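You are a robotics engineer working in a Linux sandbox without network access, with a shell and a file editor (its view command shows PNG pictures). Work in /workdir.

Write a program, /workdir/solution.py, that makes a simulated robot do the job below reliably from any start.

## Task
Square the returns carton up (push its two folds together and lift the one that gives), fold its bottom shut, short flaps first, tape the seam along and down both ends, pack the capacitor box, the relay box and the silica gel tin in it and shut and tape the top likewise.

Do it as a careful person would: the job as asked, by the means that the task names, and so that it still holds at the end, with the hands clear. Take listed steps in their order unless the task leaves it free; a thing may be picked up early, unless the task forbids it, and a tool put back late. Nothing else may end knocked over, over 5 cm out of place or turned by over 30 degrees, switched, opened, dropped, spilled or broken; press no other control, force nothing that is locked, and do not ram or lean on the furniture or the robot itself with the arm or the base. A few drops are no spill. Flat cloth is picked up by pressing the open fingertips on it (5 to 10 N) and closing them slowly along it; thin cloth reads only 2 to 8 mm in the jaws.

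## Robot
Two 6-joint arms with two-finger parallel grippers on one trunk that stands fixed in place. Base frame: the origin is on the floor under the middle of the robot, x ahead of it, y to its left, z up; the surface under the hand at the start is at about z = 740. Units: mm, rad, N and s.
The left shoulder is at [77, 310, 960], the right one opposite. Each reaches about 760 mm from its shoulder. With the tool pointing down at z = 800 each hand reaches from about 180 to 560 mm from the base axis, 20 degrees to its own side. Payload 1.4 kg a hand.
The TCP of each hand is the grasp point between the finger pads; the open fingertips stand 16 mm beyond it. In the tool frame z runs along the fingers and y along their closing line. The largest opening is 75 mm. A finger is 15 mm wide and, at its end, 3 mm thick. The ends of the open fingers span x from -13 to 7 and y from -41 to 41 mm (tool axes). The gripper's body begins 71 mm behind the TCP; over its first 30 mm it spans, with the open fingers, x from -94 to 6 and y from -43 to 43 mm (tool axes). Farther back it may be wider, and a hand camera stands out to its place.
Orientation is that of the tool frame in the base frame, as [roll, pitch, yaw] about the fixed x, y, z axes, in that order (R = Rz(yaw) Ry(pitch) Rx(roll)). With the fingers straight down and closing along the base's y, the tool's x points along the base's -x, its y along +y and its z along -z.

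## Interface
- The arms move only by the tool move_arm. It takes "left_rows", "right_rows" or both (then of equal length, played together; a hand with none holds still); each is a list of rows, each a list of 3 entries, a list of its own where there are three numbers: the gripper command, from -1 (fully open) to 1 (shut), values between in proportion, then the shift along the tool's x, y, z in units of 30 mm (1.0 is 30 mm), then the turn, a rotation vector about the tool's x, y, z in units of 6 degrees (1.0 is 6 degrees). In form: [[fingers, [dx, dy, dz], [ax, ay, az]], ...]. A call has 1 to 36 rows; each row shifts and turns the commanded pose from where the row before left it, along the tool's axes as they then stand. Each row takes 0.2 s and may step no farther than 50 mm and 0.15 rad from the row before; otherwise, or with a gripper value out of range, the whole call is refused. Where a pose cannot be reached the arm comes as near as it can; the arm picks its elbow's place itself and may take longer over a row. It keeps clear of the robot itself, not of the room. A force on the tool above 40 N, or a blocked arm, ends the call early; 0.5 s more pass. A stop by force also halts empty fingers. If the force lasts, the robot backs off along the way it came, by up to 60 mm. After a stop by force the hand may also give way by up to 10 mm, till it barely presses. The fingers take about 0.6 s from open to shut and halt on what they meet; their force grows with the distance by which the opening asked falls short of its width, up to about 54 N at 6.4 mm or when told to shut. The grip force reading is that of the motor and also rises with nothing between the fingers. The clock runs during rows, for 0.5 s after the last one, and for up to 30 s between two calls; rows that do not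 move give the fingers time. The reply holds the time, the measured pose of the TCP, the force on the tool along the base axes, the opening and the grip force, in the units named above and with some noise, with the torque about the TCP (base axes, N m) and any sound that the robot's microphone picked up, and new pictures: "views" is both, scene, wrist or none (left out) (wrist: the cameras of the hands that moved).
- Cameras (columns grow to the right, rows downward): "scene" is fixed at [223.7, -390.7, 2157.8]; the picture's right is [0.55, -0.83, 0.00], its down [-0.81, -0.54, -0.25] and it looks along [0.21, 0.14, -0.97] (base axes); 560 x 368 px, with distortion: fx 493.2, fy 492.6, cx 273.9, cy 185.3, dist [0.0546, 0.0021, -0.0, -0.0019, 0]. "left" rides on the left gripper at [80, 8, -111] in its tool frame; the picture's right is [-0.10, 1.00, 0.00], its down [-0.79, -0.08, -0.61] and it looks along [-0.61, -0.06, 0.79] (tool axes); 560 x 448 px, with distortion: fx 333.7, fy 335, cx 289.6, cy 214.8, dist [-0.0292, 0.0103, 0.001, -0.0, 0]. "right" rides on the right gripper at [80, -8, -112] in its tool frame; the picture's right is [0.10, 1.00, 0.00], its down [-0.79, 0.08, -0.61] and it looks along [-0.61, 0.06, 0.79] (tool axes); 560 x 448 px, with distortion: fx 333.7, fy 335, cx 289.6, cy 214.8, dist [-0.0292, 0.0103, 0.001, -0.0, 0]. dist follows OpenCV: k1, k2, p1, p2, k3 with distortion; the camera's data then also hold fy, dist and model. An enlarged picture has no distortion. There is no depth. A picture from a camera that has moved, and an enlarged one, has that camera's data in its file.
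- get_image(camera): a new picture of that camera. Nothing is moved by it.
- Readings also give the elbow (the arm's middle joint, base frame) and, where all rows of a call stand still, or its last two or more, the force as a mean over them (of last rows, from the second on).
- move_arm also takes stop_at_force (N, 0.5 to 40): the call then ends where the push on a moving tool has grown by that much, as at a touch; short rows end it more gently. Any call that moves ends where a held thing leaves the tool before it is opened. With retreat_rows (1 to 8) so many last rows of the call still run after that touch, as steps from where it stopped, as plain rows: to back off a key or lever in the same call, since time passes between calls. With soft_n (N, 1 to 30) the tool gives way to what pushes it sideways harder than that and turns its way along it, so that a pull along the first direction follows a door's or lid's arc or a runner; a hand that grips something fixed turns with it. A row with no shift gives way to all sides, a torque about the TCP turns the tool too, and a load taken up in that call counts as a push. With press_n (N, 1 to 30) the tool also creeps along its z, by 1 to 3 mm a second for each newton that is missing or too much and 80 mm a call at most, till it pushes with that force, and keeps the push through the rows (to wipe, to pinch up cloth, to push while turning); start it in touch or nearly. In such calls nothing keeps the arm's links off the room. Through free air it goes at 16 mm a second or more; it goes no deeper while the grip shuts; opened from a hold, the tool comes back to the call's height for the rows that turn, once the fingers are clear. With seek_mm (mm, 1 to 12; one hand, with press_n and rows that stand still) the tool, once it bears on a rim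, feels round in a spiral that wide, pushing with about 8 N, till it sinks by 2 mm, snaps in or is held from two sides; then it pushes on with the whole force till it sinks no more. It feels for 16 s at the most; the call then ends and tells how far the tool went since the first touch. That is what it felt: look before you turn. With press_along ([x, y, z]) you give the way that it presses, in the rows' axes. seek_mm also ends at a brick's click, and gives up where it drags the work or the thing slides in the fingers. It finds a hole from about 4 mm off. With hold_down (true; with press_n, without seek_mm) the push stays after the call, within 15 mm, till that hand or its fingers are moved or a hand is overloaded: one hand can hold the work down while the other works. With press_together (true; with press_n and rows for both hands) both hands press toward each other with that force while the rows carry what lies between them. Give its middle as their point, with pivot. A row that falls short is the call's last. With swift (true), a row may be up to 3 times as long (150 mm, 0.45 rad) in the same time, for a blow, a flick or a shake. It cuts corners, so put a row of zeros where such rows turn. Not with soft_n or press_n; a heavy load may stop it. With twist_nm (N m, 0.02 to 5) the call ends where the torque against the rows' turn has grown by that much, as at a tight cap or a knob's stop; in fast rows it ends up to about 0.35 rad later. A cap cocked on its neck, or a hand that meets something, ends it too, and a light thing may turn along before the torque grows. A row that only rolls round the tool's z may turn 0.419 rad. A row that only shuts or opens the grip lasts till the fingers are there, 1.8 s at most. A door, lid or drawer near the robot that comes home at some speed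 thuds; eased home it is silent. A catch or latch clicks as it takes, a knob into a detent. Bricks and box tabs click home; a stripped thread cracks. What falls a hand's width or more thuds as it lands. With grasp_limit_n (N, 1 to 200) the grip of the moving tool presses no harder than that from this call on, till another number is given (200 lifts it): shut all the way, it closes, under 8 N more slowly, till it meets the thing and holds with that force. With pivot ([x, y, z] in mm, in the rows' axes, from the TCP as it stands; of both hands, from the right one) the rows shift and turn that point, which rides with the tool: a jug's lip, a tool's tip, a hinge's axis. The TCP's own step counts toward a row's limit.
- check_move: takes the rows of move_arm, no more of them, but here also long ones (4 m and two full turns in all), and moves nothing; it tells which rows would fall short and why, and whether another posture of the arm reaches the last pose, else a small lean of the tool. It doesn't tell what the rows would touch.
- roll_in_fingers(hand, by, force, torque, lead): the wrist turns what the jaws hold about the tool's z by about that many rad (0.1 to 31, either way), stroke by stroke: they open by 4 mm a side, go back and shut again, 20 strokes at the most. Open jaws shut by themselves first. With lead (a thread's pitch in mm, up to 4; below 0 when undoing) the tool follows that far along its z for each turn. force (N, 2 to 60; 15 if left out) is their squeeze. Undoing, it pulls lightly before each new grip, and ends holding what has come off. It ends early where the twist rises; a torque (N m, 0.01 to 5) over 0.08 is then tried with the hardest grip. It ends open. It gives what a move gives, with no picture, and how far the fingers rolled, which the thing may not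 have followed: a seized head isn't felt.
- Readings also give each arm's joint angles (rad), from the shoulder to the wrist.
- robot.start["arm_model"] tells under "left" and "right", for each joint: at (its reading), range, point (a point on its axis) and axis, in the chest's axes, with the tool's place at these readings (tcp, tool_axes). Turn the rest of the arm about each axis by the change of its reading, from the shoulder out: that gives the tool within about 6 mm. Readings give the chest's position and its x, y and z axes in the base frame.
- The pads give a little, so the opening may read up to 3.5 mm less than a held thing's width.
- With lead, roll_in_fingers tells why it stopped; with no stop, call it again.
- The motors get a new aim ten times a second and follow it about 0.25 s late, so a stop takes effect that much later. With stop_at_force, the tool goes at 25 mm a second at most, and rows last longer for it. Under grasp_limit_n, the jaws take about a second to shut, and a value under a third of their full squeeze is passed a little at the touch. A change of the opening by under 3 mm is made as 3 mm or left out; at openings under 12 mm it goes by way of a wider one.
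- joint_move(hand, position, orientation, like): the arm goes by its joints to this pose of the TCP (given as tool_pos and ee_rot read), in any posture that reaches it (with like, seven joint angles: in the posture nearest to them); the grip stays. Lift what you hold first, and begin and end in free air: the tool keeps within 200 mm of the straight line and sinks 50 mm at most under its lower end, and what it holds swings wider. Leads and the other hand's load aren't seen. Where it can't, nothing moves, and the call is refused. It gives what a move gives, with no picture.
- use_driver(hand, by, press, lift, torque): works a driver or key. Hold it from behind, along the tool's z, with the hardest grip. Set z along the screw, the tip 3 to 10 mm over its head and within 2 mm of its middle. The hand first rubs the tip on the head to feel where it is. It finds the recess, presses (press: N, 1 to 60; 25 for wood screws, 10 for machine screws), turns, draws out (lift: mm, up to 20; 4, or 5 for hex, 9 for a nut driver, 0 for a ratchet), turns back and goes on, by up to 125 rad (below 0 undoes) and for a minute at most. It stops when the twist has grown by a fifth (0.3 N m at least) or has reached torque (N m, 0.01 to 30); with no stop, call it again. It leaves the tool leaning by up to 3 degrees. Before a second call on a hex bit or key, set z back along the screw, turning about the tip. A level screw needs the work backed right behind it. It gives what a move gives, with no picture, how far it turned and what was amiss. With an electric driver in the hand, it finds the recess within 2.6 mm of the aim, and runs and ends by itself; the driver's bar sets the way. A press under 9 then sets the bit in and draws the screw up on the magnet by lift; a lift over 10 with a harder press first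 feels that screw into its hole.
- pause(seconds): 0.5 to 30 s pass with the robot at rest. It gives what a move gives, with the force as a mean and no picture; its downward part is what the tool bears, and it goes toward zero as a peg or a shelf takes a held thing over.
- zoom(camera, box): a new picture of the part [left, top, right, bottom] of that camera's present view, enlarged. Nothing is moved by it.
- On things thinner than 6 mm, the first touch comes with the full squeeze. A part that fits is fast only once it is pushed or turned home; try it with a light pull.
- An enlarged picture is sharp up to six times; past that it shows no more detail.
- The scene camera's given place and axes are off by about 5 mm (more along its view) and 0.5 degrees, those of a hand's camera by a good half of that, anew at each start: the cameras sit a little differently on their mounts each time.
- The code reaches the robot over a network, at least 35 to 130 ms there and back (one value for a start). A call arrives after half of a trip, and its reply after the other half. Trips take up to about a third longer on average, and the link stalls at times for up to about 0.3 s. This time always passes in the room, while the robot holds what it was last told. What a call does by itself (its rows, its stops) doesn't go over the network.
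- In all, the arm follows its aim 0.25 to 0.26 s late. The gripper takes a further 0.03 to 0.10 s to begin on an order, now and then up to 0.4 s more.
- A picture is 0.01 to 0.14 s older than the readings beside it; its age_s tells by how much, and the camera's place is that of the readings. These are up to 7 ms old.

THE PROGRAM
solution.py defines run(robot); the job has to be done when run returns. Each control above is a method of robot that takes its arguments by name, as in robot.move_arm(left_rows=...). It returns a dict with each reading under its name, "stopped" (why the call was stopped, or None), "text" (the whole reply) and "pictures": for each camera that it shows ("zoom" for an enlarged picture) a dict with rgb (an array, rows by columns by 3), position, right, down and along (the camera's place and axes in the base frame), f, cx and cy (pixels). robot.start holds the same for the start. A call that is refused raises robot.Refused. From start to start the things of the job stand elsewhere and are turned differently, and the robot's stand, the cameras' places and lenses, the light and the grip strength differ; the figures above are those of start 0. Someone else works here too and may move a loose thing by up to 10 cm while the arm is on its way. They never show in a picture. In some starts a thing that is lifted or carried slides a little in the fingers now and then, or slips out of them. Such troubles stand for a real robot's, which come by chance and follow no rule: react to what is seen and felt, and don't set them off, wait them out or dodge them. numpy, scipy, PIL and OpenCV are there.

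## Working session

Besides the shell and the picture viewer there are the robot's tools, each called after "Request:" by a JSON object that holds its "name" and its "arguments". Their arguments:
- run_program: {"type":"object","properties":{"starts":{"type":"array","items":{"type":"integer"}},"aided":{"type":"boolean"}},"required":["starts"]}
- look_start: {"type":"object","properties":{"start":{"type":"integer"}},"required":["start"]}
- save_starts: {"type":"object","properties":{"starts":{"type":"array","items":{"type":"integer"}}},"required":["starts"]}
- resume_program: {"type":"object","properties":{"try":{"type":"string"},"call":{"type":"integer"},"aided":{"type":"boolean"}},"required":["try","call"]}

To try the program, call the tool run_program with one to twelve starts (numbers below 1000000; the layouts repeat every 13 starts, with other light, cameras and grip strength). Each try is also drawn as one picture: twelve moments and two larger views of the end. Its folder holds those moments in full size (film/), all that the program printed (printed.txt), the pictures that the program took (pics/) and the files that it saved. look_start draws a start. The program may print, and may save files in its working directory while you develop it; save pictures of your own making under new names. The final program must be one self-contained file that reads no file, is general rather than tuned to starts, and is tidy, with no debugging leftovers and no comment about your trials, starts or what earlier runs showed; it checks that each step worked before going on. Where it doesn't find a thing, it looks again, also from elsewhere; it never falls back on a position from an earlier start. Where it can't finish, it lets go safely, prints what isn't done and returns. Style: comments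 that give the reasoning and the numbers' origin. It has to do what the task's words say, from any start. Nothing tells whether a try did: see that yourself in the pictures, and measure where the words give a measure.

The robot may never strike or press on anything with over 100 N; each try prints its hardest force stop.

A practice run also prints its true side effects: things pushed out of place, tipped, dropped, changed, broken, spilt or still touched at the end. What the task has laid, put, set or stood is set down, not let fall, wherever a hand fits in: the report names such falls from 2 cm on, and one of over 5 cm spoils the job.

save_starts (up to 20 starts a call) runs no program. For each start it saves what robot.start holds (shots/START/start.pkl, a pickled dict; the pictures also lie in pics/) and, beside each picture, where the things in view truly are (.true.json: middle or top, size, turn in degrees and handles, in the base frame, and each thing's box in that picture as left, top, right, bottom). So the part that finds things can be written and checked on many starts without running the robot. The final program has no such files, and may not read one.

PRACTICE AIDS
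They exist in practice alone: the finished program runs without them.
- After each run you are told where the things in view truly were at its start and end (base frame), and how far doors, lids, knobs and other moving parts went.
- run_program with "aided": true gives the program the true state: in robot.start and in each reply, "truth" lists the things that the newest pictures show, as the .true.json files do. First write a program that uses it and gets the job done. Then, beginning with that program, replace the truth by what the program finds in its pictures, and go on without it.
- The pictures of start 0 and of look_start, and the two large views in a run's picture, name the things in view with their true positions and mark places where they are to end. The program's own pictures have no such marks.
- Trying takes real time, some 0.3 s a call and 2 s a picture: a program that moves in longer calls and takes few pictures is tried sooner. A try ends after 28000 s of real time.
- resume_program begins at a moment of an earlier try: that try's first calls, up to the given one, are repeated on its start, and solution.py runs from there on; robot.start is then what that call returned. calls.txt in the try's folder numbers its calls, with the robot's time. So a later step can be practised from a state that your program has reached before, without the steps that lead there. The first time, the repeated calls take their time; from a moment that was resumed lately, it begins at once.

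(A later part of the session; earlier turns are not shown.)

```bash
cd /workdir; cat src/c_things.py src/e_eyes.py
```

```text
# ----------------------------------------------------------------------------- the things
NEAR, RIGHT, FAR, LEFT = range(4)  # the carton's sides, as seen from the robot at a yaw of 0
OPEN, SHUT = (0, 0, 0, 0), (90, 90, 90, 90)
CIRCLE = turn(Z, np.arange(32) * np.pi / 16) @ X


def frame_of(y, z):
    return np.c_[np.cross(y, z), y, z]


def corners(centre, half, R):
    return centre + (np.array(list(itertools.product((-1, 1), repeat=3))) * half) @ R.T


class Carton:
    """The carton, resting on the table with the middle of its walls over (x, y). Its creases
    are 240 and 170 mm apart, its walls 100 mm high, its flaps 85 mm long, its board 4 mm thick.
    At a yaw of 0 its long walls run from left to right (u). pitch: 0 lying with the end to be
    worked on toward the robot, 90 with that end up. skew: the angle between its walls, 2 when
    flat. flaps, under: how far the flaps of that end and of the other one are folded in."""

    def __init__(self, x, y, yaw, pitch=90.0, skew=90.0, flaps=OPEN, under=OPEN):
        self.state = dict(x=x, y=y, yaw=yaw, pitch=pitch, skew=skew, flaps=flaps, under=under)
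        self.__dict__.update(self.state)
        self.u = turn(Z, yaw * DEG) @ -Y
        self.v = np.cross(Z, self.u)
        self.frame = np.c_[self.u, self.v, Z]
        self.axes = turn(self.u, -pitch * DEG) @ np.c_[self.u, Z, -self.v]
        long, short = 120 * self.u, 85 * self.axes @ vec(np.cos(skew * DEG), np.sin(skew * DEG), 0)
        self.creases = np.array([-long - short, long - short, long + short, short - long])
        self.middle = vec(x, y, 0)
        self.middle[2] = TABLE_Z - self.outline()[..., 2].min()

    def but(self, **changes):
        return Carton(**{**self.state, **changes})

    def moved(self, **by):
        return self.but(**{name: self.state[name] + change for name, change in by.items()})

    def off(self, other):
        """How far it is from another pose, with a degree of yaw counted as 4 mm."""
        return np.linalg.norm([self.x - other.x, self.y - other.y, 4 * wrap(self.yaw - other.yaw)])

    def way_to(self, goal, count):
        by = {name: goal.state[name] - self.state[name] for name in ("x", "y", "yaw", "skew")}
        return [self.moved(**{name: t * change for name, change in by.items()}) for t in np.linspace(0, 1, count)]

    def at(self, u, v, height):
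        return vec(self.x, self.y, TABLE_Z + height) + u * self.u + v * self.v

    def flap(self, side, angle=None, end=1):
        """The middle of a flap's hinge, half of that hinge as a vector, the direction from the
        hinge to the flap's free edge, and the normal in which the flap moves as it folds in."""
        a, b = self.creases[side], self.creases[(side + 1) % 4]
        angle = ((self.flaps if end > 0 else self.under)[side] if angle is None else angle) * DEG
        up, inward = end * self.axes[:, 2], np.cross(self.axes[:, 2], unit(b - a))
        # The short flaps hinge one thickness lower, so as to lie under the long ones.
        hinge = self.middle + (a + b) / 2 + (47 if side % 2 else 51) * up - 2 * inward
        return (hinge, (b - a) / 2, np.cos(angle) * up + np.sin(angle) * inward,
                np.cos(angle) * inward - np.sin(angle) * up)

    def boxes(self, without=None):
        """Walls and flaps as boxes; `without` leaves out that side's flap of the working end."""
        boxes = []
        for side in range(4):
            for end in (1, -1):
                hinge, half, out, normal = self.flap(side, end=end)
                size = (2 * np.linalg.norm(half), 4, 85)
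                if (side, end) != (without, 1):
                    boxes.append(box(hinge + 42.5 * out, size, frame_of(normal, out)))
            hinge, _, up, inward = self.flap(side, 0)
            boxes.append(box(hinge - up * ((hinge - self.middle) @ up), (size[0] + 8, 4, 100), frame_of(inward, up)))
        return boxes

    def outline(self):
        return np.array([corners(*b) for b in self.boxes()])

    def well(self):
        """All that is not inside the open carton, up to the height of its flaps."""
        height = self.top() + 83
        return [box(self.at(218 * u, 183 * v, height / 2), (600 - 400 * abs(u), 600 - 400 * abs(v), height), self.frame)
                for u, v in ((1, 0), (-1, 0), (0, 1), (0, -1))]

    def rim(self):
        """Points all over its walls and flaps, some 30 mm apart."""
        flaps = [self.flap(side, end=end) for side in range(4) for end in (1, -1)]
        along = np.linspace(-1, 1, 8)[:, None]
        return np.vstack([hinge + along * half + reach * out for hinge, half, out, _ in flaps for reach in (-25, 0, 30, 60, 85)])

    def top(self):
        """The height of the long flaps' outer faces above the table, once they are shut."""
        return self.middle[2] - TABLE_Z + 53

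    def pinch(self, side, along, slant, flip, askew=0.0, back=0.0):
        """The pose of jaws that hold a flap 64 mm from its hinge and `along` from its middle.
        The fingers point at the hinge, turned by `slant` within the flap's plane and by `askew`
        out of it; `back` draws them off the flap."""
        hinge, half, out, _ = self.flap(side)
        aim, normal = self.flap(side, self.flaps[side] + askew)[2:]
        z = -aim * np.cos(slant * DEG) + unit(half) * np.sin(slant * DEG)
        return hinge + 64 * out + along * unit(half) - back * z, frame_of(flip * normal, z)

    def bent(self, side, angle):
        return self.but(flaps=tuple(angle if i == side else a for i, a in enumerate(self.flaps)))


class Good:
    """One of the things to be packed, by the middle of its top face and its yaw."""
    SIZES = {"capacitor box": vec(110, 54, 42), "relay box": vec(100, 48, 36), "silica gel tin": vec(52, 52, 47)}

    def __init__(self, name, top, yaw):
        self.name, self.top, self.yaw, self.size = name, top, yaw, self.SIZES[name]
        self.round = self.size[0] == self.size[1]

    def moved(self, x=0.0, y=0.0, yaw=0.0):
        return Good(self.name, self.top + vec(x, y, 0), self.yaw + yaw)

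    def boxes(self):
        return [box(self.top - Z * self.size[2] / 2, self.size, turn(Z, self.yaw * DEG))]

    def pose(self, hold, up=0.0):
        """The hand's pose for a hold (heading, lean, side), with the fingertips 24 mm below the top."""
        heading, lean, side = hold
        return self.top + (up - 8) * Z, down(self.yaw + heading, lean, side)

    def balls(self, hold):
        """The good in the tool's frame, once it is held."""
        middles = np.outer((-1, 0, 1), X) * (self.size[0] - self.size[1]) / 2 + (8 - self.size[2] / 2) * Z
        return np.c_[middles @ down(0, hold[1]), [30] * 3]

    def rim(self):
        """Points round the top face, from its middle, and their outward normals, side by side."""
        if self.round:
            return 25.6 * CIRCLE, CIRCLE
        axes, along = turn(Z, self.yaw * DEG), np.linspace(-0.85, 0.85, 8)[:, None]
        sides = [(X, Y), (Y, -X), (-X, -Y), (-Y, X)]
        points = np.vstack([(normal + along * way) * self.size / 2 for normal, way in sides])
        return points @ axes.T, np.repeat([normal for normal, _ in sides], 8, 0) @ axes.T


class Gun:
    """The tape gun. In its own frame x runs from the handle to the head and z is up as it lies
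    on its side; the sizes were measured in the pictures."""
    HUB, HANDLE, ROLLER = vec(33, 11, 27), vec(-90, -17, 0), vec(139, -49, 0)
    BALLS = vec([-138, -17, 0, 20], [-100, -17, 0, 20], [105, -30, 0, 28], [139, -49, 0, 26],
                *[[33 + 30 * x, 11 + 30 * y, 0, 29] for x, y, _ in CIRCLE[::4]])

    def __init__(self, x, y, yaw):
        self.x, self.y, self.yaw = x, y, yaw
        self.centre, self.axes = vec(x, y, TABLE_Z + 29), turn(Z, yaw * DEG)

    def moved(self, x=0.0, y=0.0, yaw=0.0):
        return Gun(self.x + x, self.y + y, self.yaw + yaw)

    def boxes(self):
        parts = ((33, 11, 0), (108, 108, 58)), ((120, -35, 0), (65, 55, 58)), (self.HANDLE, (130, 21, 29))
        return [box(self.centre + self.axes @ middle, size, self.axes) for middle, size in parts]

    def outline(self):
        """Its red parts: the hub of the roll and the handle."""
        return [self.centre + (self.HUB + 36 * CIRCLE) @ self.axes.T, corners(*self.boxes()[2])]

    def pose(self, grasp, up=0.0):
        return self.centre + self.axes @ grasp.at + up * Z, self.axes @ grasp.axes


class Grasp:
    """The hand on the gun's handle, in the gun's frame. The fingers are tilted toward the head,
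    and to the side; facing is 1 with the hand's camera toward the head, and -1 the other way round."""

    def __init__(self, tilt, facing, side=0.0):
        self.at = vec(-62, -17, -2)
        self.axes = turn(X, -side * DEG) @ frame_of(-facing * Y, turn(Y, -tilt * DEG) @ -Z)

    def in_tool(self, points):
        return (points - self.at) @ self.axes

    def balls(self):
        return np.c_[self.in_tool(Gun.BALLS[:, :3]), Gun.BALLS[:, 3]]


class Eyes:
    """Takes pictures and finds the things in them."""

    def __init__(self, arms):
        self.arms = arms
        self.scene = View(arms.robot.start["pictures"]["scene"])
        self.cast = vec(0, 0, 0)
        self.shift = vec(0, 0, 0)  # from where the scene camera sees things to where the hands find them

    def view(self, points=None):
        """The scene camera's picture: all of it, or enlarged round some points."""
        robot = self.arms.robot
        if points is None:
            picture = robot.get_image(camera="scene")["pictures"]["scene"]
        else:
            p = self.scene.pixels(points.reshape(-1, 3) - self.shift)
            low = np.clip(p.min(0), 0, self.scene.size - 50)
            high = np.clip(p.max(0), low + 50, self.scene.size)
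            picture = robot.zoom(camera="scene", box=[int(n) for n in (*low, *high)])["pictures"]["zoom"]
        view = View(picture, self.cast)
        view.position += self.shift
        return self.without_arms(view, 8)

    def without_arms(self, view, margin):
        for hand in HANDS:
            centres, radii = self.arms.balls(hand, inverse(hand, *self.arms.pose(hand))[0])
            view.hidden |= view.drawn([], (centres, radii + margin)) > 0
        return view

    def around(self, centre, radius):
        return self.view(corners(centre, vec(radius, radius, 10), np.eye(3)))

    def about(self, carton, margin, others=()):
        """The carton with a margin round it. Other things, such as the gun's roll, are left out."""
        view = self.view(carton.outline() + corners(0, vec(margin, margin, 0), np.eye(3))[:, None, None])
        view.hidden |= view.drawn([corners(*b) for b in others]) > view.drawn(carton.outline())
        return view

    def from_hand(self, hand):
        view = View(self.arms.robot.get_image(camera=hand)["pictures"][hand])
        view.hidden[320:] = True  # the gripper's rail
        return self.without_arms(view, 3)

    def peer(self, hand, target, normal, boxes, distance=150):
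        """A hand's picture of a place on a surface, taken as squarely as the arm allows.
        The place comes to lie in the clear part of the picture, just beyond the fingertips."""
        arms, aim = self.arms, vec(-0.3 * distance, 0, distance)
        R = np.array([down(heading, lean, side) for heading in range(-120, 121, 15)
                      for lean in (-15, 0, 15, 30, 45) for side in (0, -20, 20)])
        p = target - R @ aim
        facing = -(R @ unit(aim - vec(80, 0, -111))) @ normal
        room = arms.room(hand, p, R, boxes, -1, arms.balls(OTHER[hand]))
        effort = np.abs(inverse(hand, p, R)[0] - arms.joints(hand)).max(-1)
        best = np.argmax(np.minimum(3 * room, 60) + 40 * facing - 3 * effort)
        arms.travel({hand: (p[best], R[best])}, boxes, {hand: -1})
        return self.from_hand(hand)

    def sight(self, balls, points):
        """For each point, by how much the scene camera's line of sight to it clears the balls."""
        rays = points - self.scene.position
        rays /= np.linalg.norm(rays, axis=-1, keepdims=True)
        centres = balls[0] - self.scene.position
        aside = np.sqrt(np.maximum((centres ** 2).sum(-1)[..., None] - (centres @ rays.T) ** 2, 0))
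        return (aside - balls[1][:, None]).min(-2)

    def make_way(self, points, boxes, hands=HANDS):
        """Parks those hands that hide any of the points, as near by as will do."""
        arms, goals, points = self.arms, {}, points.reshape(-1, 3)
        for hand in hands:
            if (self.sight(arms.balls(hand), points) < 25).any():
                parks = [(shoulder(hand) + turn(Z, bearing * DEG) @ vec(out, 0, up), down(bearing, lean))
                         for bearing in SIDE[hand] * vec(-15, 0, 20, 40, 60, 75)
                         for out, up, lean in ((260, 40, 0), (330, 90, 25))]
                p, R = stack(parks)
                q = inverse(hand, p, R)[0]
                hides = (self.sight(arms.balls(hand, q), points) < 25).mean(-1)
                cramped = arms.room(hand, p, R, boxes) < 10
                goal = parks[np.argmin(1000 * cramped + 30 * hides + np.abs(q - arms.joints(hand)).max(-1))]
                if np.linalg.norm(goal[0] - arms.command[hand][0]) > 1:
                    goals[hand] = goal
        if goals:
            arms.travel(goals, boxes)

    def line_up(self, place, boxes):
        """The scene camera's given place is off, which shifts things on the table by up to 2 cm.
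        Each hand shows it the fingertips over a clear place, and the difference is kept."""
        arms, errors = self.arms, []
        for hand in HANDS:
            ray = place + 60 * SIDE[hand] * Y - self.scene.position
            spot = self.scene.position + ray * (1 + 45 / ray[2])
            R = np.array([down(heading, lean, side) for heading in range(-90, 91, 30)
                          for lean in (0, 25) for side in (-40, 40)])
            p = spot - R @ FINGERTIP
            centres, radii = arms.balls(hand, inverse(hand, p, R)[0], 1)
            body = slice(2 * len(FINGER_BALLS), None)
            seen = self.sight((centres[:, body], radii[body]), spot[None])[:, 0]
            best = np.argmax(np.minimum(3 * arms.room(hand, p, R, boxes, 1), seen))
            self.make_way(place + grid(np.arange(-120, 121, 40), np.arange(-160, 161, 40), 0), boxes, [OTHER[hand]])
            arms.travel({hand: (p[best], R[best])}, boxes, {hand: 1})
            view = self.around(spot, 100)
            places = arms.point(hand) + grid(np.arange(-40.0, 40), np.arange(-40.0, 40), 0)
            red, blue, light = np.moveaxis(view.sample(view.tones(2), places), -1, 0)
            # The fingers are a dark grey. An opening of 7 mm drops the carton's slots.
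            dark = blobs(opened((np.hypot(red, blue) < 0.17) & (light < 4.85), 7), 100)
            if dark:
                way = unit(arms.point(hand) - view.on_level(view.pixels(arms.pose(hand)[0]), places[0, 0, 2]))
                along = places[dark[0]] @ way
                end = places[dark[0]][along > along.max() - 6].mean(0) + way
                errors.append(arms.point(hand) - end)
                DEBUG(view, end, arms.point(hand))
        errors = [error for error in errors if np.linalg.norm(error) < 33]
        if errors:
            self.shift = self.shift + np.mean(errors, 0)
        return errors

    def carton(self, guesses, others, **steps):
        """The carton that fits best, from guesses at its state, with its misfit and the picture.
        Where it is not near the first guess, it is looked for all over the table."""
        steps = dict(x=6, y=6, yaw=3, **steps)
        view = self.about(guesses[0], 70, others)
        best = *fit_outline(view, board_mask(view), guesses[0], steps), view
        if best[1] > 0.18:
            view = self.view()
            x, y, _ = card_patch(view, guesses[0].middle[2] - TABLE_Z).mean(0)
            fits = [fit_outline(view, board_mask(view), guess.but(x=x, y=y).moved(yaw=yaw), steps)
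                    for guess in guesses for yaw in (0, -40, 40)]
            guess = min(fits, key=lambda fit: fit[1])[0]
            view = self.about(guess, 50, others)
            best = min(best, (*fit_outline(view, board_mask(view), guess, steps), view), key=lambda fit: fit[1])
        return best

    def flat(self):
        guess = guess_flat(self.view())
        view = self.about(guess, 30)
        flat, misfit = fit_outline(view, board_mask(view), guess, dict(x=5, y=5, yaw=2))
        return slot_side(view, flat), misfit

    def off_seam(self, carton, roller):
        """How far to the side of the seam the gun's roller is, by the band of tape that runs
        round it. The carton is found in the same picture, so the camera's own error drops out."""
        view = self.view(np.vstack([*carton.outline(), corners(roller, vec(60, 60, 0), np.eye(3))]))
        carton = fit_outline(view, board_mask(view), carton, dict(x=4, y=4, yaw=2))[0]
        middle = roller - carton.v * ((roller - carton.middle) @ carton.v)
        places = middle + grid(np.arange(-9.0, 4), np.arange(-65.0, 66), 0) @ carton.frame.T
        band = np.convolve(view.sample(colours(view)[1], places).mean(0) - 0.3, np.ones(48), "same")
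        DEBUG(view, roller, middle + (band.argmax() - 65.5) * carton.v)
        return band.argmax() - 65.5 if band.max() > 15 else (roller - middle) @ carton.v

    def tail(self, hand, carton, boxes):
        """How long a stretch of tape there is on the end wall next to this hand."""
        end = -SIDE[hand] * carton.u
        middle = carton.at(0, 0, carton.top()) + 124 * end
        view = self.peer(hand, middle - 40 * Z, end, boxes)
        taped = tape_along(view, middle + grid(np.arange(-15.0, 120), np.arange(-60.0, 60), 0) @ [-Z, carton.v, end])
        DEBUG(view, middle)
        return max((len(list(rows)) for tape, rows in itertools.groupby(taped) if tape), default=0)

    def good(self, view, name, others):
        """A good on the table. The best match in the whole picture is checked in an enlarged one;
        if it fails there, the next best is tried. None if none holds."""
        hidden, size = view.hidden.copy(), Good.SIZES[name]
        view.hidden |= view.drawn([corners(*b) for b in others]) > 0
        guess, found = Good(name, vec(490, 70, TABLE_Z + 6 + size[2]), 0), (None, 0.45)
        for _ in range(3):
            rough = match_rim(view, guess, 330, 2.5)[0]
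            found = max(found, match_rim(self.around(rough.top, 85), rough, 20, 1.0), key=lambda match: match[1])
            if found[1] > 0.6:
                break
            view.hidden |= view.drawn([corners(*rough.boxes()[0])]) > 0
        view.hidden = hidden
        return found[0]
```

```bash
cd /workdir; cat src/d_pictures.py
```

```text
# ----------------------------------------------------------------------------- pictures
class View:
    """A picture, freed of distortion, with its camera."""

    def __init__(self, picture, cast=vec(0, 0, 0)):
        self.position = vec(*picture["position"])
        self.axes = np.c_[picture["right"], picture["down"], picture["along"]]
        self.K = vec([picture["f"], 0, picture["cx"]], [0, picture.get("fy", picture["f"]), picture["cy"]], [0, 0, 1])
        self.rgb = np.ascontiguousarray(picture["rgb"])
        if "dist" in picture:
            self.rgb = cv2.undistort(self.rgb, self.K, vec(*picture["dist"]))
        self.size, self.cast = vec(*self.rgb.shape[1::-1]), cast.astype(np.float32)
        self.hidden = np.zeros(self.rgb.shape[:2], bool)  # where the arms are in the way

    def pixels(self, points):
        p = (points - self.position) @ self.axes @ self.K.T
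        return p[..., :2] / np.maximum(p[..., 2:], 1.0)

    def sees(self, points):
        p = self.pixels(points)
        column, row = np.moveaxis(np.clip(p, 0, self.size - 1).astype(int), -1, 0)
        return ((p >= 0) & (p <= self.size - 1)).all(-1) & ~self.hidden[row, column]

    def on_level(self, pixels, z):
        """Where the rays through these pixels meet the level z."""
        rays = np.concatenate([pixels, np.ones_like(pixels[..., :1])], -1) @ np.linalg.inv(self.K).T @ self.axes.T
        return self.position + rays * (z - self.position[2]) / rays[..., 2:]

    def sample(self, image, points):
        p = self.pixels(points).astype(np.float32)
        return cv2.remap(image.astype(np.float32), p[..., 0], p[..., 1], cv2.INTER_LINEAR)

    def tones(self, blur=0.8):
        """log(red / green), log(blue / green), log(green). A colour cast only shifts these."""
        light = np.log(cv2.GaussianBlur(self.rgb.astype(np.float32), (0, 0), blur) + 4)
        return np.dstack([light[..., 0] - light[..., 1], light[..., 2] - light[..., 1], light[..., 1]]) - self.cast

    def drawn(self, solids, balls=((), ())):
        """Where convex solids (given by their corners) and balls lie in the picture."""
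        mask = np.zeros(self.rgb.shape[:2], np.uint8)
        for points in solids:
            hull = cv2.convexHull(np.int32(np.clip(self.pixels(points), -9000, 9000) * 16))
            cv2.fillConvexPoly(mask, hull, 1, shift=4)
        for centre, radius in zip(*balls):
            depth = (centre - self.position) @ self.axes[:, 2]
            if depth > 2 * radius:
                cv2.circle(mask, np.int32(self.pixels(centre)).tolist(), int(radius * self.K[0, 0] / depth), 1, -1)
        return mask


def grid(xs, ys, z=TABLE_Z):
    return np.stack(np.meshgrid(xs, ys, [z], indexing="ij"), -1)[:, :, 0]


def opened(mask, size):
    disc = cv2.getStructuringElement(cv2.MORPH_ELLIPSE, (size, size))
    return cv2.morphologyEx(mask.astype(np.uint8), cv2.MORPH_OPEN, disc) > 0


def blobs(mask, least):
    """The connected parts of a mask that have at least so many pixels, the largest first."""
    count, labels, stats, _ = cv2.connectedComponentsWithStats(mask.astype(np.uint8))
    areas = stats[:, cv2.CC_STAT_AREA]
    return [labels == i for i in np.argsort(-areas) if i and areas[i] >= least]


# The table as far as the arms work on it, in cells of 4 mm.
CELL = 4.0
MAP = grid(np.arange(140, 820, CELL), np.arange(-800, 500, CELL))
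# The tones of the carton's board in a picture whose greys are neutral.
CARD_TONE = vec(0.17, -0.40, 0.0)


def colour_cast(view):
    """What has to be taken from a camera's tones to make greys neutral. The carton is the only
    large tan thing on the table in front of the robot, so it serves as the reference."""
    places = grid(np.arange(200, 640, CELL), np.arange(-480, 150, CELL))
    tones = view.sample(view.tones(), places)[view.sees(places)]
    red, blue, light = tones.T
    card = (red - blue > 0.3) & (blue < -0.1) & (red > -0.15) & (red < 0.6) & (light > 4.4)
    if card.sum() < 500:
        raise Trouble("no carton in sight")
    for _ in range(3):
        card = (np.abs(tones - np.median(tones[card], 0)) < vec(0.1, 0.1, 0.4)).all(-1)
    return np.median(tones[card], 0) - CARD_TONE


def colours(view):
    """Masks of the tan board and of the orange tape."""
    red, blue, _ = np.moveaxis(view.tones(), -1, 0)
    scarlet = (red > 0.2) & (blue > -0.45 * red - 0.08)
    orange = (red > 0.15) & (blue < -0.68) & (red < -0.62 * blue)
    return (red > 0.01) & (blue < -0.2) & ~scarlet & ~orange, orange


def board_mask(view):
    """The carton's board, with any tape on it."""
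    return np.logical_or(*colours(view))


def red_mask(view):
    """The gun's red in a hand's picture, where strong light bleaches it to a pale pink."""
    red, blue, light = np.moveaxis(view.tones(), -1, 0)
    return (red > np.interp(light, (5.0, 5.4), (0.22, 0.05))) & (blue > -0.45 * red - 0.06)


def best_of(cost, steps, rounds=2):
    """The offsets, in the order of `steps`, that a simplex search finds to cost least."""
    best = np.zeros(len(steps))
    for scale in 0.3 ** np.arange(rounds):
        simplex = best + np.vstack([0 * best, scale * np.eye(len(steps))])
        best = minimize(lambda x: cost(x * steps), best, method="Nelder-Mead",
                        options=dict(initial_simplex=simplex, xatol=0.03, fatol=np.inf, maxfev=50 * len(steps))).x
    return best * steps


def fit_outline(view, mask, guess, steps):
    """Changes a thing's pose, by the named steps, until its outline covers a mask. Gives the
    thing and its misfit: the area where the two differ, as a share of its own."""
    votes = np.where(view.hidden, 0, np.where(mask, 1, -1)).astype(np.float32)

    def shape(by):
        return guess.moved(**dict(zip(steps, by)))

    def cost(by):
        return -cv2.sumElems(cv2.bitwise_and(votes, votes, mask=view.drawn(shape(by).outline())))[0]

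    thing = shape(best_of(cost, vec(*steps.values())))
    inside = view.drawn(thing.outline()) > 0
    near = cv2.dilate(inside.astype(np.uint8), np.ones((41, 41))) > 0
    wrong = (inside & (votes < 0)).sum() + (near & ~inside & (votes > 0)).sum()
    return thing, (wrong + 1) / ((inside & (votes > 0)).sum() + 1)


def card_patch(view, height):
    """The places, on a level so high above the table, of the largest patch of board."""
    patches = blobs(opened((view.sample(board_mask(view), MAP + height * Z) > 0.5) & (MAP[..., 0] < 760), 7), 800)
    if not patches:
        raise Trouble("the carton is not in sight")
    return MAP[patches[0]]


def guess_flat(view):
    (x, y), (width, length), angle = cv2.minAreaRect(card_patch(view, 10)[:, :2].astype(np.float32))
    return Carton(x, y, wrap(angle + 90 * (width > length), 180), pitch=0, skew=2)


def slot_side(view, flat):
    """The flat carton with its yaw the right way round. The slots between the upper flaps show
    as dark lines 35 mm from the middle, on the side of the short wall."""
    light = view.tones()[..., 2]

    def depth(carton):
        lines = carton.at(0, 0, 12) + grid(np.arange(-47, -23.0), np.r_[-125:-60:4, 60:125:4], 0) @ [carton.u, carton.v, Z]
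        profile = np.median(view.sample(light, lines), 1)
        return np.median(profile) - profile.min()

    return max(flat, flat.but(yaw=wrap(flat.yaw + 180)), key=depth)


def is_folded(view, carton, side):
    """Whether a flap is folded in: its lit face then ends against the dark inside of the carton."""
    hinge, half, out, _ = carton.flap(side)
    inward = carton.flap(side, 0)[3]
    places = hinge + 85 * out[2] * Z + grid(np.arange(32.0, 106), np.arange(-20.0, 21, 5), 0) @ [inward, unit(half), Z]
    light = np.median(view.sample(view.tones()[..., 2], places), 1)
    DEBUG(view, *places[::10, 4])
    print("      folded", side, light[::4].round(1))
    return bool(((light[:-10] - light[10:] > 0.35) & (light[:-10] > -0.6)).any())


def tape_along(view, places):
    """For each row of places, 120 mm across a seam, whether the 48 mm tape lies there. In light
    and in shade it is redder than the board, by 0.3 and more in log(red / blue)."""
    red, blue, _ = np.moveaxis(view.sample(view.tones(), places), -1, 0)
    board = np.median((red - blue)[:, np.r_[:25, -25:0]])
    print("      tape", round(board, 2), np.sort(red - blue, 1)[::10, -36].round(1))
    return (red - blue > board + 0.2).sum(1) > 35


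def seam_taped(view, carton):
    """For each millimetre along the middle of the carton's upper face, whether there is tape."""
    return tape_along(view, carton.at(0, 0, 106 + 83 * (carton.under == OPEN or carton.pitch < 90))
                      + grid(np.arange(-108.0, 108), np.arange(-60.0, 60), 0) @ carton.frame.T)


def pitch_of(view, carton):
    """Which way up the carton is once its bottom is taped; its outline is much the same each way.
    It shows the tape, a wall that is evenly lit, or its shaded inside."""
    if seam_taped(view, carton.but(pitch=-90)).mean() > 0.5:
        return -90
    face = carton.at(0, -30 * (carton.pitch == 0), 183) + grid(np.arange(-100.0, 101, 4), np.arange(-64.0, 65, 4), 0) @ carton.frame.T
    low, high = np.percentile(view.sample(view.tones()[..., 2], face), (8, 92))
    print("      face", round(low, 2), round(high, 2))
    return 0 if low > -0.35 and high - low < 0.25 else 90


def find_gun(view):
    """The gun, or None. Its hub is the thickest red thing, its handle the red next to that."""
    places = grid(np.arange(150, 760, CELL), np.arange(-860, -250, CELL), TABLE_Z + 50)
    red = opened((view.sample(red_mask(view), places) > 0.5) & view.sees(places), 3)
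    red = cv2.morphologyEx(red.astype(np.uint8), cv2.MORPH_CLOSE, np.ones((3, 3))) > 0
    thickness = CELL * cv2.distanceTransform(red.astype(np.uint8), cv2.DIST_L2, 5)
    hub = places[np.unravel_index(thickness.argmax(), red.shape)]
    handle = red & (np.abs(np.linalg.norm(places - hub, axis=-1) - 130) < 75)
    if thickness.max() < 22 or handle.sum() < 50:
        return None
    yaw = (np.arctan2(*(hub - places[handle].mean(0))[1::-1]) - np.arctan2(*(Gun.HUB - Gun.HANDLE)[1::-1])) / DEG
    guess = Gun(*(hub - turn(Z, yaw * DEG) @ Gun.HUB)[:2], wrap(yaw))
    gun, misfit = fit_outline(view, red_mask(view), guess, dict(x=5, y=5, yaw=4))
    return gun if misfit < 0.4 else None


def match_rim(view, guess, reach, cell, depth=0.0):
    """Looks for a good's top face within `reach` of a guess: an edge all round, with the right
    colour just inside. From near by, its distance can be told too, by steps of `depth`.
    Gives the best match and its score, from 0 to 1."""
    span = np.arange(-reach - 70, reach + 70, cell)
    places = guess.top + grid(span, span, 0)
    scale = view.K[0, 0] / np.linalg.norm(guess.top - view.position)
    tones = view.sample(view.tones(max(0.6, 0.5 * cell * scale)), places)
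    seen = view.sees(places)
    red, blue, light = np.moveaxis(tones, -1, 0)
    grey = np.clip(1.8 - np.hypot(red, blue) / 0.16, 0, 1)
    colour = {"relay box": np.clip((blue - red - 0.12) / 0.2, 0, 1), "silica gel tin": grey,
              "capacitor box": grey * np.clip((light - np.median(light[seen]) if seen.any() else 0) / 0.3, 0, 1)}
    colour = (colour[guess.name] * seen).astype(np.float32)
    slopes = np.stack(np.gradient(tones, axis=(0, 1)), -1) * seen[..., None, None]
    tensor = np.einsum("ijca,ijcb->ijab", slopes, slopes)[..., [0, 0, 1], [0, 1, 1]].astype(np.float32)

    def edge(t, normals):
        nx, ny = normals[..., 0], normals[..., 1]
        across = t[..., 0] * nx * nx + 2 * t[..., 1] * nx * ny + t[..., 2] * ny * ny
        # Only slopes across the rim count, and strong ones no more than clear ones.
        return (across / (t[..., 0] + t[..., 2] + 0.04 ** 2)) ** 2

    def score(edges, inside):
        sides = edges.reshape(4, 8, *edges.shape[1:]).mean(1)
        return (0.7 * sides.mean(0) + 0.3 * sides.min(0)) * (0.25 + 0.75 * inside.mean(0))

    pad = int(70 / cell)

    def shifted(image, by):
        i, j = np.round(by[:2] / cell).astype(int) + pad
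        return image[i:i + len(span) - 2 * pad, j:j + len(span) - 2 * pad]

    found = []
    for yaw in [0] if guess.round else range(0, 180, 5):
        points, normals = Good(guess.name, guess.top, yaw).rim()
        edges = {tuple(n): cv2.dilate(edge(tensor, n), np.ones((3, 3))) for n in np.unique(normals, axis=0)}
        scores = score(np.array([shifted(edges[tuple(n)], p) for p, n in zip(points, normals)]),
                       np.array([shifted(colour, p - 3 * n) for p, n in zip(points, normals)]))
        i, j = np.unravel_index(scores.argmax(), scores.shape)
        found.append((scores[i, j], yaw, places[i + pad, j + pad]))
    _, yaw, top = max(found, key=lambda match: match[0])

    def at(image, points):
        on_level = view.position + (points - view.position) * (
            (guess.top[2] - view.position[2]) / (points[:, 2:] - view.position[2]))
        cells = ((on_level - places[0, 0]) / cell).astype(np.float32)
        return cv2.remap(image, cells[:, 1:2], cells[:, :1], cv2.INTER_LINEAR)[:, 0]

    def shape(by):
        # A top that is nearer to the camera than guessed looks larger.
        middle = top + vec(by[0], by[1], 0) + by[2] * unit(view.position - top)
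        return Good(guess.name, middle, yaw + by[3])

    def cost(by):
        good = shape(by)
        points, normals = good.rim()
        return (by[2] / 150) ** 2 - score(edge(at(tensor, good.top + points), normals),
                                          at(colour, good.top + points - 3 * normals))

    by = best_of(cost, vec(cell, cell, depth, 3))
    return shape(by), -cost(by)


class Table:
    """Where the table's mat is bare, and what stands up behind the work."""

    def __init__(self, view, carton):
        self.bare = np.ones(MAP.shape[:2], bool)  # until it is seen not to be
        self.edge = 0
        self.update(view, carton)
        # The near edge: the first row of the map that is mostly mat.
        counts = (self.bare & view.sees(MAP)).sum(1)
        self.edge = np.argmax(counts > 0.6 * np.percentile(counts, 80))
        # What reaches in from behind (the leaflet on its stand) may be as tall as that, 280 mm.
        self.tall = []
        for part in blobs(self.update(view, carton) & (MAP[..., 0] > 560) & (np.abs(MAP[..., 1] + 285) < 415), 300):
            if part[-3:].any():
                middle, size, angle = cv2.minAreaRect(MAP[part][:, :2].astype(np.float32))
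                self.tall.append(box((*middle, TABLE_Z + 140), (*size, 280), turn(Z, angle * DEG)))

    def update(self, view, carton):
        """Takes in what a picture shows beside the carton. Gives the places that are taken."""
        red, blue, _ = np.moveaxis(view.sample(view.tones(1.5), MAP), -1, 0)
        behind = view.sample(view.drawn([carton.outline().reshape(-1, 3)]) | view.hidden, MAP) > 0
        seen = view.sees(MAP) & ~(cv2.dilate(behind.astype(np.uint8), np.ones((7, 7))) > 0)
        self.bare[seen] = ((red < -0.07) & (blue < 0.03))[seen]
        taken = ~self.bare
        taken[:self.edge] = False
        taken = np.any([np.zeros_like(taken), *blobs(opened(taken, 6), 80)], 0)
        outside, inside = (cv2.distanceTransform(m.astype(np.uint8), cv2.DIST_L2, 5) for m in (~taken, taken))
        self.gaps = CELL * (outside - inside)
        return taken

    def gap(self, points):
        """The distance from these places to the nearest that was not bare (below 0 inside those)."""
        cells = np.round((points[..., :2] - MAP[0, 0, :2]) / CELL).astype(int)
        i, j = np.moveaxis(np.clip(cells, 0, np.array(self.gaps.shape) - 1), -1, 0)
        return self.gaps[i, j]
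```

```bash
cd /workdir; cat src/f_job.py src/i_packing.py src/j_job.py
```

```text
# ----------------------------------------------------------------------------- the job
# Both hands reach all round a carton that stands here, with room for the gun to the right.
WORK_SPOT = vec(455, -185, TABLE_Z)
# The yaws at which the wrists have most room for folding and packing, and for taping.
FOLD_YAW, TAPE_YAW = 11, 39
# The wrist can only hold the gun upright if it has taken it with the camera toward the head,
# and for that the gun has to lie like this.
GUN_READY, TAPING = Gun(430, -530, 50), Grasp(15, 1)


class Bench:
    """What is known about the things on the table, and the ways to look at and shift the carton."""

    def __init__(self, robot):
        self.arms = Arms(robot)
        self.eyes = Eyes(self.arms)
        self.carton = self.table = self.gun = self.gun_home = None
        self.goods = {}  # those still on the table, by name; None for one that has not been found
        self.held = {}  # hand: the thing as it lay when it was picked up, and the hand's hold on it
        self.trial = 0  # how often the present step has failed

    @staticmethod
    def expect(condition, trouble):
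        if not condition:
            raise Trouble(trouble)

    def others(self):
        """All that stands on the table besides the carton, as boxes."""
        things = [thing for thing in (self.gun, *self.goods.values()) if thing]
        held = [thing for thing, _ in self.held.values()]
        return self.table.tall + [b for thing in things if thing not in held for b in thing.boxes()]

    def boxes(self):
        return self.others() + self.carton.boxes()

    def survey(self):
        arms, eyes = self.arms, self.eyes
        unknown = [box((500, 0, TABLE_Z), (600, 1600, 160)), box((850, -100, 880), (400, 800, 280))]
        eyes.make_way(grid(np.arange(260, 720, 50), np.arange(-720, 350, 50)), unknown)
        eyes.cast = colour_cast(eyes.view())
        view = eyes.view()
        self.carton, misfit = eyes.flat()
        if misfit > 0.15:
            raise Trouble("there is no flat carton in sight")
        self.table = Table(view, self.carton)
        for name in ("relay box", "capacitor box", "silica gel tin"):
            self.goods[name] = eyes.good(view, name, self.boxes())
        eyes.line_up(self.free_spot(Carton(0, 0, 0), 50).at(0, 0, 0), self.boxes())
        x, y, _ = eyes.shift
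        view.position += eyes.shift
        self.carton = self.carton.moved(x=x, y=y)
        self.goods = {name: good and good.moved(x=x, y=y) for name, good in self.goods.items()}
        self.table = Table(view, self.carton)
        self.find_gun()

    def find_gun(self):
        """The scene camera may not take in the gun's corner of the table, so the right hand looks."""
        spots = [vec(x, y, TABLE_Z) for x, y in ((500, -600), (480, -480), (430, -700), (590, -560), (370, -570))]
        for spot in [self.gun.centre] * bool(self.gun) + spots:
            gun = find_gun(self.eyes.peer("right", spot, Z, self.boxes(), 190))
            if gun:
                self.gun = gun
                return
        raise Trouble("the tape gun is not to be found")

    def look(self, *other_states, **steps):
        """Finds the carton again, with the hands out of the way."""
        self.eyes.make_way(self.carton.outline(), self.boxes())
        carton, misfit, view = self.eyes.carton([self.carton, *other_states], self.others(), **steps)
        if misfit > 0.3:
            raise Trouble("the carton is not in the shape that it should have")
        self.carton = carton
        self.table.update(view, carton)
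        return view

    def still_there(self):
        """Whether the carton is where it was, as far as the arms let it be seen."""
        view = self.eyes.about(self.carton, 45, self.others())
        seen, misfit = fit_outline(view, board_mask(view), self.carton, dict(x=6, y=6))
        return np.linalg.norm(seen.middle - self.carton.middle) < 12 and misfit < 0.25

    def free_spot(self, carton, margin, spot=WORK_SPOT):
        """This carton at the place nearest to a spot where it is clear of other things."""
        places = spot + grid(np.arange(-30, 41, 5), np.arange(-220, 91, 5), 0).reshape(-1, 3)
        gaps = np.minimum(self.table.gap(places[:, None] + carton.rim() - carton.at(0, 0, 0)).min(-1), margin)
        x, y, _ = places[np.argmax(gaps - 0.15 * np.linalg.norm((places - spot) * vec(2, 1, 0), axis=-1))]
        return carton.but(x=x, y=y)

    def shove_grips(self, way, tried):
        """Two opposite places on the carton's sides, and orientations of the hands, that take it
        as far along a way as the arms can go. Gives {hand: (place, push, orientation)} in the
        carton's frame, and that part of the way. Places that were tried in vain count for less."""
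        arms, flat = self.arms, way[0].skew < 35
        half, height = (vec(208, 139), 1.5) if flat else (vec(124, 89 if way[0].pitch else 52), way[0].middle[2] - TABLE_Z + 15)
        stages = [(way[0], 22), *((c, 0) for c in way)]
        obstacles, plans = [self.others() + c.boxes() for c, _ in stages], []
        for axis, along in itertools.product((0, 1) if flat or way[0].pitch else (0,), (0, -0.4, 0.4, -0.75, 0.75)):
            best = {}
            for hand, sign in itertools.product(HANDS, (-1, 1)):
                push = sign * np.eye(3)[axis]
                where = -push * half[axis] + along * half[1 - axis] * np.eye(3)[1 - axis] + height * Z
                # The fingers slant in toward a wall, so that only their tips touch it.
                R = np.array([turn(np.cross(push, Z), slant * DEG) @ turn(push, lean * DEG) @ down(heading)
                              for slant in ((-8, 12, 35) if flat else (22, 38, 55))
                              for lean in (-25, 0, 25) for heading in range(0, 360, 45)])
                room, score = np.full(len(R), 16.0), np.zeros(len(R))
                for done, ((c, out), boxes) in enumerate(zip(stages, obstacles)):
                    # Beside the flat carton the fingertip comes down on the table, which has to be bare there.
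                    if flat and self.table.gap(c.at(*(where - max(out, 8) * push))) < 12:
                        break
                    on = room > 4
                    tool = c.frame @ R[on]
                    p = c.at(*(where - out * push)) + 8 * Z - tool @ FINGERTIP
                    room[on] = np.minimum(room[on], arms.room(hand, p, tool, boxes, 1))
                    score = np.where(room > 4, done + room / 20, score)
                # A finger's flat side bears on the carton better than its edge.
                pick = np.argmax(score - 0.15 * np.abs(R[:, :, 0] @ push) * (score > 0))
                best[hand, sign] = score[pick], (where, push, R[pick])
            for sign in (-1, 1):
                (a, left), (b, right) = best["left", sign], best["right", -sign]
                grips, part = dict(left=left, right=right), way[:int(min(a, b))]
                if len(part) > 1 and ball_gap(*(
                        arms.balls(h, inverse(h, *stack(tip(h, c.frame @ R, c.at(*where)) for c in part))[0], 1)
                        for h, (where, _, R) in grips.items())).min() > 25:
                    vain = sum(np.allclose(left[0], where) for where in tried)
                    plans.append((min(a, b) * 0.4 ** vain - 0.2 * abs(along), grips, part))
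        return max(plans, key=lambda plan: plan[0], default=(0, None, []))[1:]

    def plan_shove(self, goal, tried):
        """Goes straight for the goal; where that gets nowhere, only slides or only turns."""
        now = self.carton
        for slide, spin in ((1, 1), (1, 0), (0, 1)):
            x, y, yaw = slide * (goal.x - now.x), slide * (goal.y - now.y), spin * wrap(goal.yaw - now.yaw)
            length = np.hypot(x, y) + 4 * abs(yaw)
            way = [now.moved(x=t * x, y=t * y, yaw=t * yaw) for t in np.linspace(0, 1, 2 + int(length / 35))]
            tightest = min(self.table.gap(now.rim()).min(), 0) - 8
            grips, way = self.shove_grips([*itertools.takewhile(lambda c: self.table.gap(c.rim()).min() > tightest, way)], tried)
            if way and length > 8:
                return grips, way
        raise Trouble("the hands cannot get at the carton to shift it")

    def slide(self, grips, way):
        """Takes the carton along a way between two fingertips, which press it with 7.5 N."""
        arms, start = self.arms, way[0]
        flat, extra = start.skew < 35, {hand: 0 * Z for hand in HANDS}

        def poses(c, out=0.0, up=0.0, force=0.0):
            return {h: tip(h, c.frame @ R, c.at(*(where - out * push)) + extra[h] + up * Z, force * c.frame @ push)
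                    for h, (where, push, R) in grips.items()}

        arms.travel(poses(start, 20, 22 * flat), self.boxes(), dict(left=1, right=1))
        if not self.still_there():
            return
        for hand in HANDS if flat else ():
            extra[hand] = (arms.land(hand) - TABLE_Z) * Z
        arms.move(poses(start, 18), poses(start, 4), poses(start, force=7.5), step=6, settle=3)
        if MOCK or all(arms.force(h) @ start.frame @ push < -3 for h, (_, push, _) in grips.items()):
            # Lifted a little, the fingertips don't drag on the mat.
            offsets = {h: arms.point(h) + 3 * flat * Z - start.at(*where) for h, (where, _, _) in grips.items()}
            for self.carton in (*way, way[-1]):
                across = self.carton.frame @ grips["left"][1]
                if not arms.move(poses(self.carton, force=7.5), step=10, swing=0.05):
                    break
                # The soft arms trail by a centimetre or two; that is made up for, but not against each other.
                short = {h: self.carton.at(*grips[h][0]) + offsets[h] - arms.point(h) for h in HANDS}
                for hand in HANDS:
                    change = short[hand] + across * (across @ (short[OTHER[hand]] - short[hand])) / 2
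                    extra[hand] = np.clip(extra[hand] + 0.6 * change, -30, 30)
            arms.move(poses(self.carton, force=7.5), step=5)
        arms.move(poses(self.carton, 10), poses(self.carton, 24, 30 * flat), step=8)

    def shove(self, goal, will_do):
        """Slides the carton toward a goal, in as many goes as it takes until its place will do."""
        tried = []
        while not will_do(self.carton):
            if len(tried) > 5:
                raise Trouble("the carton could not be brought to where the hands can work on it")
            before = self.carton
            grips, way = self.plan_shove(goal, tried)
            self.slide(grips, way)
            self.look()
            if self.carton.off(way[-1]) > 0.6 * before.off(way[-1]):
                tried.append(grips["left"][0])

    def bring(self, yaw, near):
        goal = self.free_spot(self.carton.but(yaw=yaw), 25)
        self.shove(goal, lambda carton: carton.off(goal) < near)


class Packing(Bench):
    """Packs the goods. The right hand reaches into the carton; the left one passes it what lies too far."""
    # Places (u, v) on the carton's floor that the hand can reach between the upright flaps.
    SLOTS = {"capacitor box": (-42, -29), "relay box": (-42, 40), "silica gel tin": (58, -12)}
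    LEANS = (0, 10, 20, 30, 40)

    def hold_rooms(self, hand, goods, holds, boxes):
        """The room for each hold (columns) on each of some goods (rows), on it and above it."""
        p, R = stack(good.pose(hold) for good in goods for hold in holds)
        rooms = [self.arms.room(hand, p + by, R, boxes, -1) for by in (0 * Z, 50 * Z, R @ vec(20, 0, -75))]
        return np.min(rooms, 0).reshape(len(goods), len(holds))

    def best_hold(self, hand, good, lean, boxes):
        """The best hold with this lean, and its worth: the room, less a share for being askew.
        Jaws that are up to 24 degrees off a box's sides still pull it straight as they shut."""
        headings = range(0, 360, 15) if good.round else [way + off for way in (0, 180) for off in (0, -12, 12, -24, 24)]
        holds = list(itertools.product(headings, [lean], (0, -10, 10, -20, 20)))
        askew = [0.35 * abs(side) + 0.3 * abs(wrap(heading, 180)) * (not good.round) for heading, _, side in holds]
        worth = np.minimum(self.hold_rooms(hand, [good], holds, boxes)[0], 15) - askew
        return worth.max(), holds[worth.argmax()]

    def slot(self, name):
        """The places that a good passes on its way down into the carton, where it ends in its slot."""
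        carton, (u, v), height = self.carton, self.SLOTS[name], Good.SIZES[name][2]
        return [Good(name, carton.at(u, share * v, 8 + height + up), carton.yaw + 90)
                for up, share in ((215, 0), (170, 0), (125, 0), (80, 0), (60, 1), (0, 1))]

    def find_good(self, name):
        """Looks for a good with the scene camera, and where that fails, with the left hand's."""
        self.goods[name] = None
        self.eyes.make_way(grid(np.arange(260, 740, 40), np.arange(-80, 400, 40)), self.boxes())
        self.goods[name] = self.eyes.good(self.eyes.view(), name, self.boxes())
        for x, y in ((420, 120), (560, 120), (420, 270), (560, 270), (380, -10)):
            if self.goods[name]:
                return
            spot = vec(x, y, TABLE_Z + 6 + Good.SIZES[name][2])
            good, score = match_rim(self.eyes.peer("left", spot, Z, self.boxes(), 210), Good(name, spot, 0), 110, 1.5)
            self.goods[name] = good if score > 0.55 else None
        self.expect(self.goods[name], "the %s is not to be found" % name)

    def take_good(self, hand, name, hold):
        arms, guess = self.arms, self.goods[name]
        p, R = guess.pose(hold)
        arms.travel({hand: (p + R @ vec(20, 0, -75), R)}, self.boxes(), {hand: -1})
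        seen, score = match_rim(self.eyes.from_hand(hand), guess, 30, 1.0)
        x, y, _ = seen.top - guess.top
        good = self.goods[name] = guess.moved(x, y, 0 if guess.round else wrap(seen.yaw - guess.yaw, 180))
        self.expect(score > 0.4 and abs(good.yaw - guess.yaw) < 15, "the %s is not where it was" % name)
        arms.move({hand: good.pose(hold, 38)}, step=12)
        # The lower fingertip feels for what the good stands on; both then shut some 12 mm above that.
        tilt = 41 * abs(np.sin(hold[2] * DEG))
        height = arms.land(hand, 75) - tilt - (good.top[2] - good.size[2])
        self.expect(MOCK or height < 24, "a finger came down on the %s" % name)
        arms.move({hand: arms.shifted(hand, (5 + max(12 - tilt, 0)) * Z)}, step=5)
        arms.fingers({hand: 1}, 7, grasp_limit_n=12)  # no harder than is good for a light box
        self.held[hand], arms.load[hand] = (good, hold), good.balls(hold)
        arms.move({hand: arms.shifted(hand, 55 * Z)}, step=8)
        self.mind_good(hand)

    def mind_good(self, hand):
        good = self.held[hand][0]
        self.expect(MOCK or abs(self.arms.width(hand) + 1 - good.size[1]) < 5, "the %s is not in the hand" % good.name)

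    def put_good(self, hand, good, hold, away):
        """Lowers a good until it stands, and lets go. `away` is where the hand goes from there."""
        arms = self.arms
        self.mind_good(hand)
        arms.move({hand: good.pose(hold, 25)}, step=10)
        arms.land(hand, 55)
        self.expect(MOCK or arms.pose(hand)[0][2] - good.pose(hold)[0][2] < 22, "the %s came down on something" % good.name)
        self.mind_good(hand)
        arms.fingers({hand: 1 - (good.size[1] + 10) / 37.5})
        del self.held[hand]
        arms.load[hand] = NOTHING
        arms.move({hand: arms.shifted(hand, 30 * Z)}, *[{hand: pose} for pose in away], step=15)

    def pass_on(self, name, lean, boxes):
        """The left hand sets a good where the right one can take it with this lean."""
        good = self.goods[name]
        places = [Good(name, vec(x, y, TABLE_Z + 4 + good.size[2]), yaw) for x in range(300, 481, 30) for y in range(-40, 141, 30)
                  for yaw in ([0] if good.round else range(0, 180, 30)) if x > MAP[self.table.edge, 0, 0] + 35]
        gaps = np.array([box_gaps((place.top + place.rim()[0] - 20 * Z, 0), boxes).min() for place in places])
        places = [place for place, gap in zip(places, gaps) if gap > 30]
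        self.expect(places, "there is no place to pass the %s on" % name)
        headings = range(0, 360, 45 if good.round else 180)
        taking = self.hold_rooms("right", places, [(heading, lean, 0) for heading in headings], boxes).max(1)
        # On the bare mat a good stands straighter than on the edge of the board.
        bare = np.array([self.table.gap(place.top + place.rim()[0]).min() > 0 for place in places])
        plans = []
        for own in (*self.LEANS, -15):
            worth, hold = self.best_hold("left", good, own, boxes)
            holds = [(heading, own, 0) for heading in headings]
            putting = self.hold_rooms("left", places, holds, boxes)
            scores = np.minimum(np.minimum(putting.max(1), taking), 18) + 4 * bare
            best = scores.argmax()
            plans.append((min(worth + 6, scores[best]) + 0.2 * worth - 0.03 * abs(own), hold, places[best], holds[putting[best].argmax()]))
        worth, hold, place, put = max(plans, key=lambda plan: plan[0])
        print("   grip", round(worth), hold, place.top, place.yaw, put)
        self.take_good("left", name, hold)
        self.arms.travel({"left": place.pose(put, 55)}, self.boxes(), step=25)
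        self.put_good("left", place, put, [place.pose(put, 70)])
        self.goods[name] = place

    def pack(self, name):
        arms = self.arms
        self.look()
        self.bring(FOLD_YAW, 40)
        if self.trial or not self.goods[name]:
            self.find_good(name)
        way = self.slot(name)
        holds = list(itertools.product((0, 180), range(10, 36, 5), (0, -6, 6, -12, 12)))
        rooms = arms.room("right", *stack(good.pose(hold) for good in way for hold in holds), self.carton.well(), -0.6).reshape(len(way), -1)
        # Brushing a flap from the inside does no harm, but coming down on its edge does.
        worth = np.minimum(rooms[:4].min(0), 20) + np.minimum(rooms[4:].min(0), 6) - np.abs(holds) @ vec(0, 0.05, 0.3)
        hold = holds[worth.argmax()]
        print("   grip", hold, rooms[:, worth.argmax()])
        good, self.goods[name] = self.goods[name], None
        boxes, self.goods[name] = self.boxes(), good
        if self.best_hold("right", good, hold[1], boxes)[0] < 8:
            self.pass_on(name, hold[1], boxes)
        taking = self.best_hold("right", self.goods[name], hold[1], boxes)[1]
        self.eyes.make_way(np.vstack([self.goods[name].top + 120 * CIRCLE, self.carton.rim()]), self.boxes(), ["left"])
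        self.take_good("right", name, taking)
        arms.travel({"right": way[0].pose(hold)}, self.boxes(), step=25)
        self.mind_good("right")
        self.expect(self.still_there(), "the carton has been moved")
        self.expect(arms.move(*[{"right": good.pose(hold)} for good in way[1:4]], step=10, stop_at_force=12) or MOCK, "the hand met a flap's edge")
        arms.move({"right": way[4].pose(hold)}, step=6)
        self.put_good("right", way[5], hold, [good.pose(hold) for good in way[4::-1]])
        del self.goods[name]


class Job(Folding, Taping, Packing):
    """The steps of the job, and what is done when one of them fails."""

    def steps(self):
        def shut(end):
            return [("fold the %s's short flaps" % end, self.fold_short_flaps),
                    ("fold the %s's far flap" % end, lambda: self.fold_long_flap(FAR)),
                    ("fold the %s's near flap" % end, lambda: self.fold_long_flap(NEAR)),
                    ("tape the %s" % end, self.tape)]

        return [("find the things", self.survey), ("open the carton", self.square_up), ("stand it up", self.stand_up),
                ("square it up", self.true_up), *shut("bottom"), ("turn it over", self.turn_over),
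                *[("pack the " + name, lambda name=name: self.pack(name)) for name in Good.SIZES],
                *shut("top"), ("put the tape gun back", self.return_gun)]

    def back_off(self, hand):
        """Takes a hand straight away from whatever it is near, by the way that frees it best."""
        arms = self.arms
        p, R = arms.command[hand] = arms.pose(hand)
        ways = [length * way for length in (0, 60, 120, 200) for way in (Z, -R[:, 2], unit(Z - R[:, 2]))]

        def worth(by):
            q, spare = inverse(hand, *stack((p + t * by, R) for t in (0.25, 0.5, 0.75, 1)))
            gaps = box_gaps(arms.balls(hand, q), self.boxes() + FIXED).min(-1)
            return min(gaps[-1], 25) + min(gaps.min(), 0) + 1000 * min(spare.min() - 0.02, 0) - 0.02 * np.linalg.norm(by)

        arms.move({hand: (p + max(ways, key=worth), R)}, step=10, stop_at_force=15)

    def let_go(self):
        """Frees both hands. What they carry is set down where it was picked up."""
        arms = self.arms
        for hand in HANDS:
            if hand in self.held and arms.width(hand) < 10:
                del self.held[hand]
                arms.load[hand] = NOTHING
        for hand in sorted(HANDS, key=lambda hand: hand not in self.held):
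            if hand not in self.held and arms.grip[hand] > 0 and arms.width(hand) > 1:
                arms.fingers({hand: max(0.6 - arms.width(hand) / 37.5, -1)})
            self.back_off(hand)
        for hand, (thing, hold) in list(self.held.items()):
            arms.travel({hand: thing.pose(hold, 40)}, self.boxes(), step=25)
            if isinstance(thing, Gun):
                self.put_gun(thing, hold)
            else:
                self.put_good(hand, thing, hold, [thing.pose(hold, 70)])

    def recover(self):
        """Finds out anew where the carton and the gun are."""
        carton = self.carton
        if carton.flaps == carton.under == OPEN and carton.skew > 35:
            self.look(carton.but(pitch=0), carton.but(pitch=90), carton.but(pitch=0, skew=2), skew=8)
        else:
            self.look()
        self.find_gun()

    def attempt(self, name, step):
        for self.trial in range(5):
            try:
                if self.trial and self.gun:
                    self.let_go()
                    self.recover()
                step()
                return True
            except (Trouble, self.arms.robot.Refused) as trouble:
                print("Trying to %s: %s." % (name, trouble))
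        return False

    def stand_back(self):
        if self.gun:
            self.let_go()
            self.eyes.make_way(self.carton.outline(), self.boxes())


def run(robot):
    job = Job(robot)
    steps = job.steps()
    undone = [name for name, _ in itertools.dropwhile(lambda step: job.attempt(*step), steps)]
    job.attempt("stand back", job.stand_back)
    print("Not done: %s." % ", ".join(undone) if undone else "The carton is packed and taped.")
```

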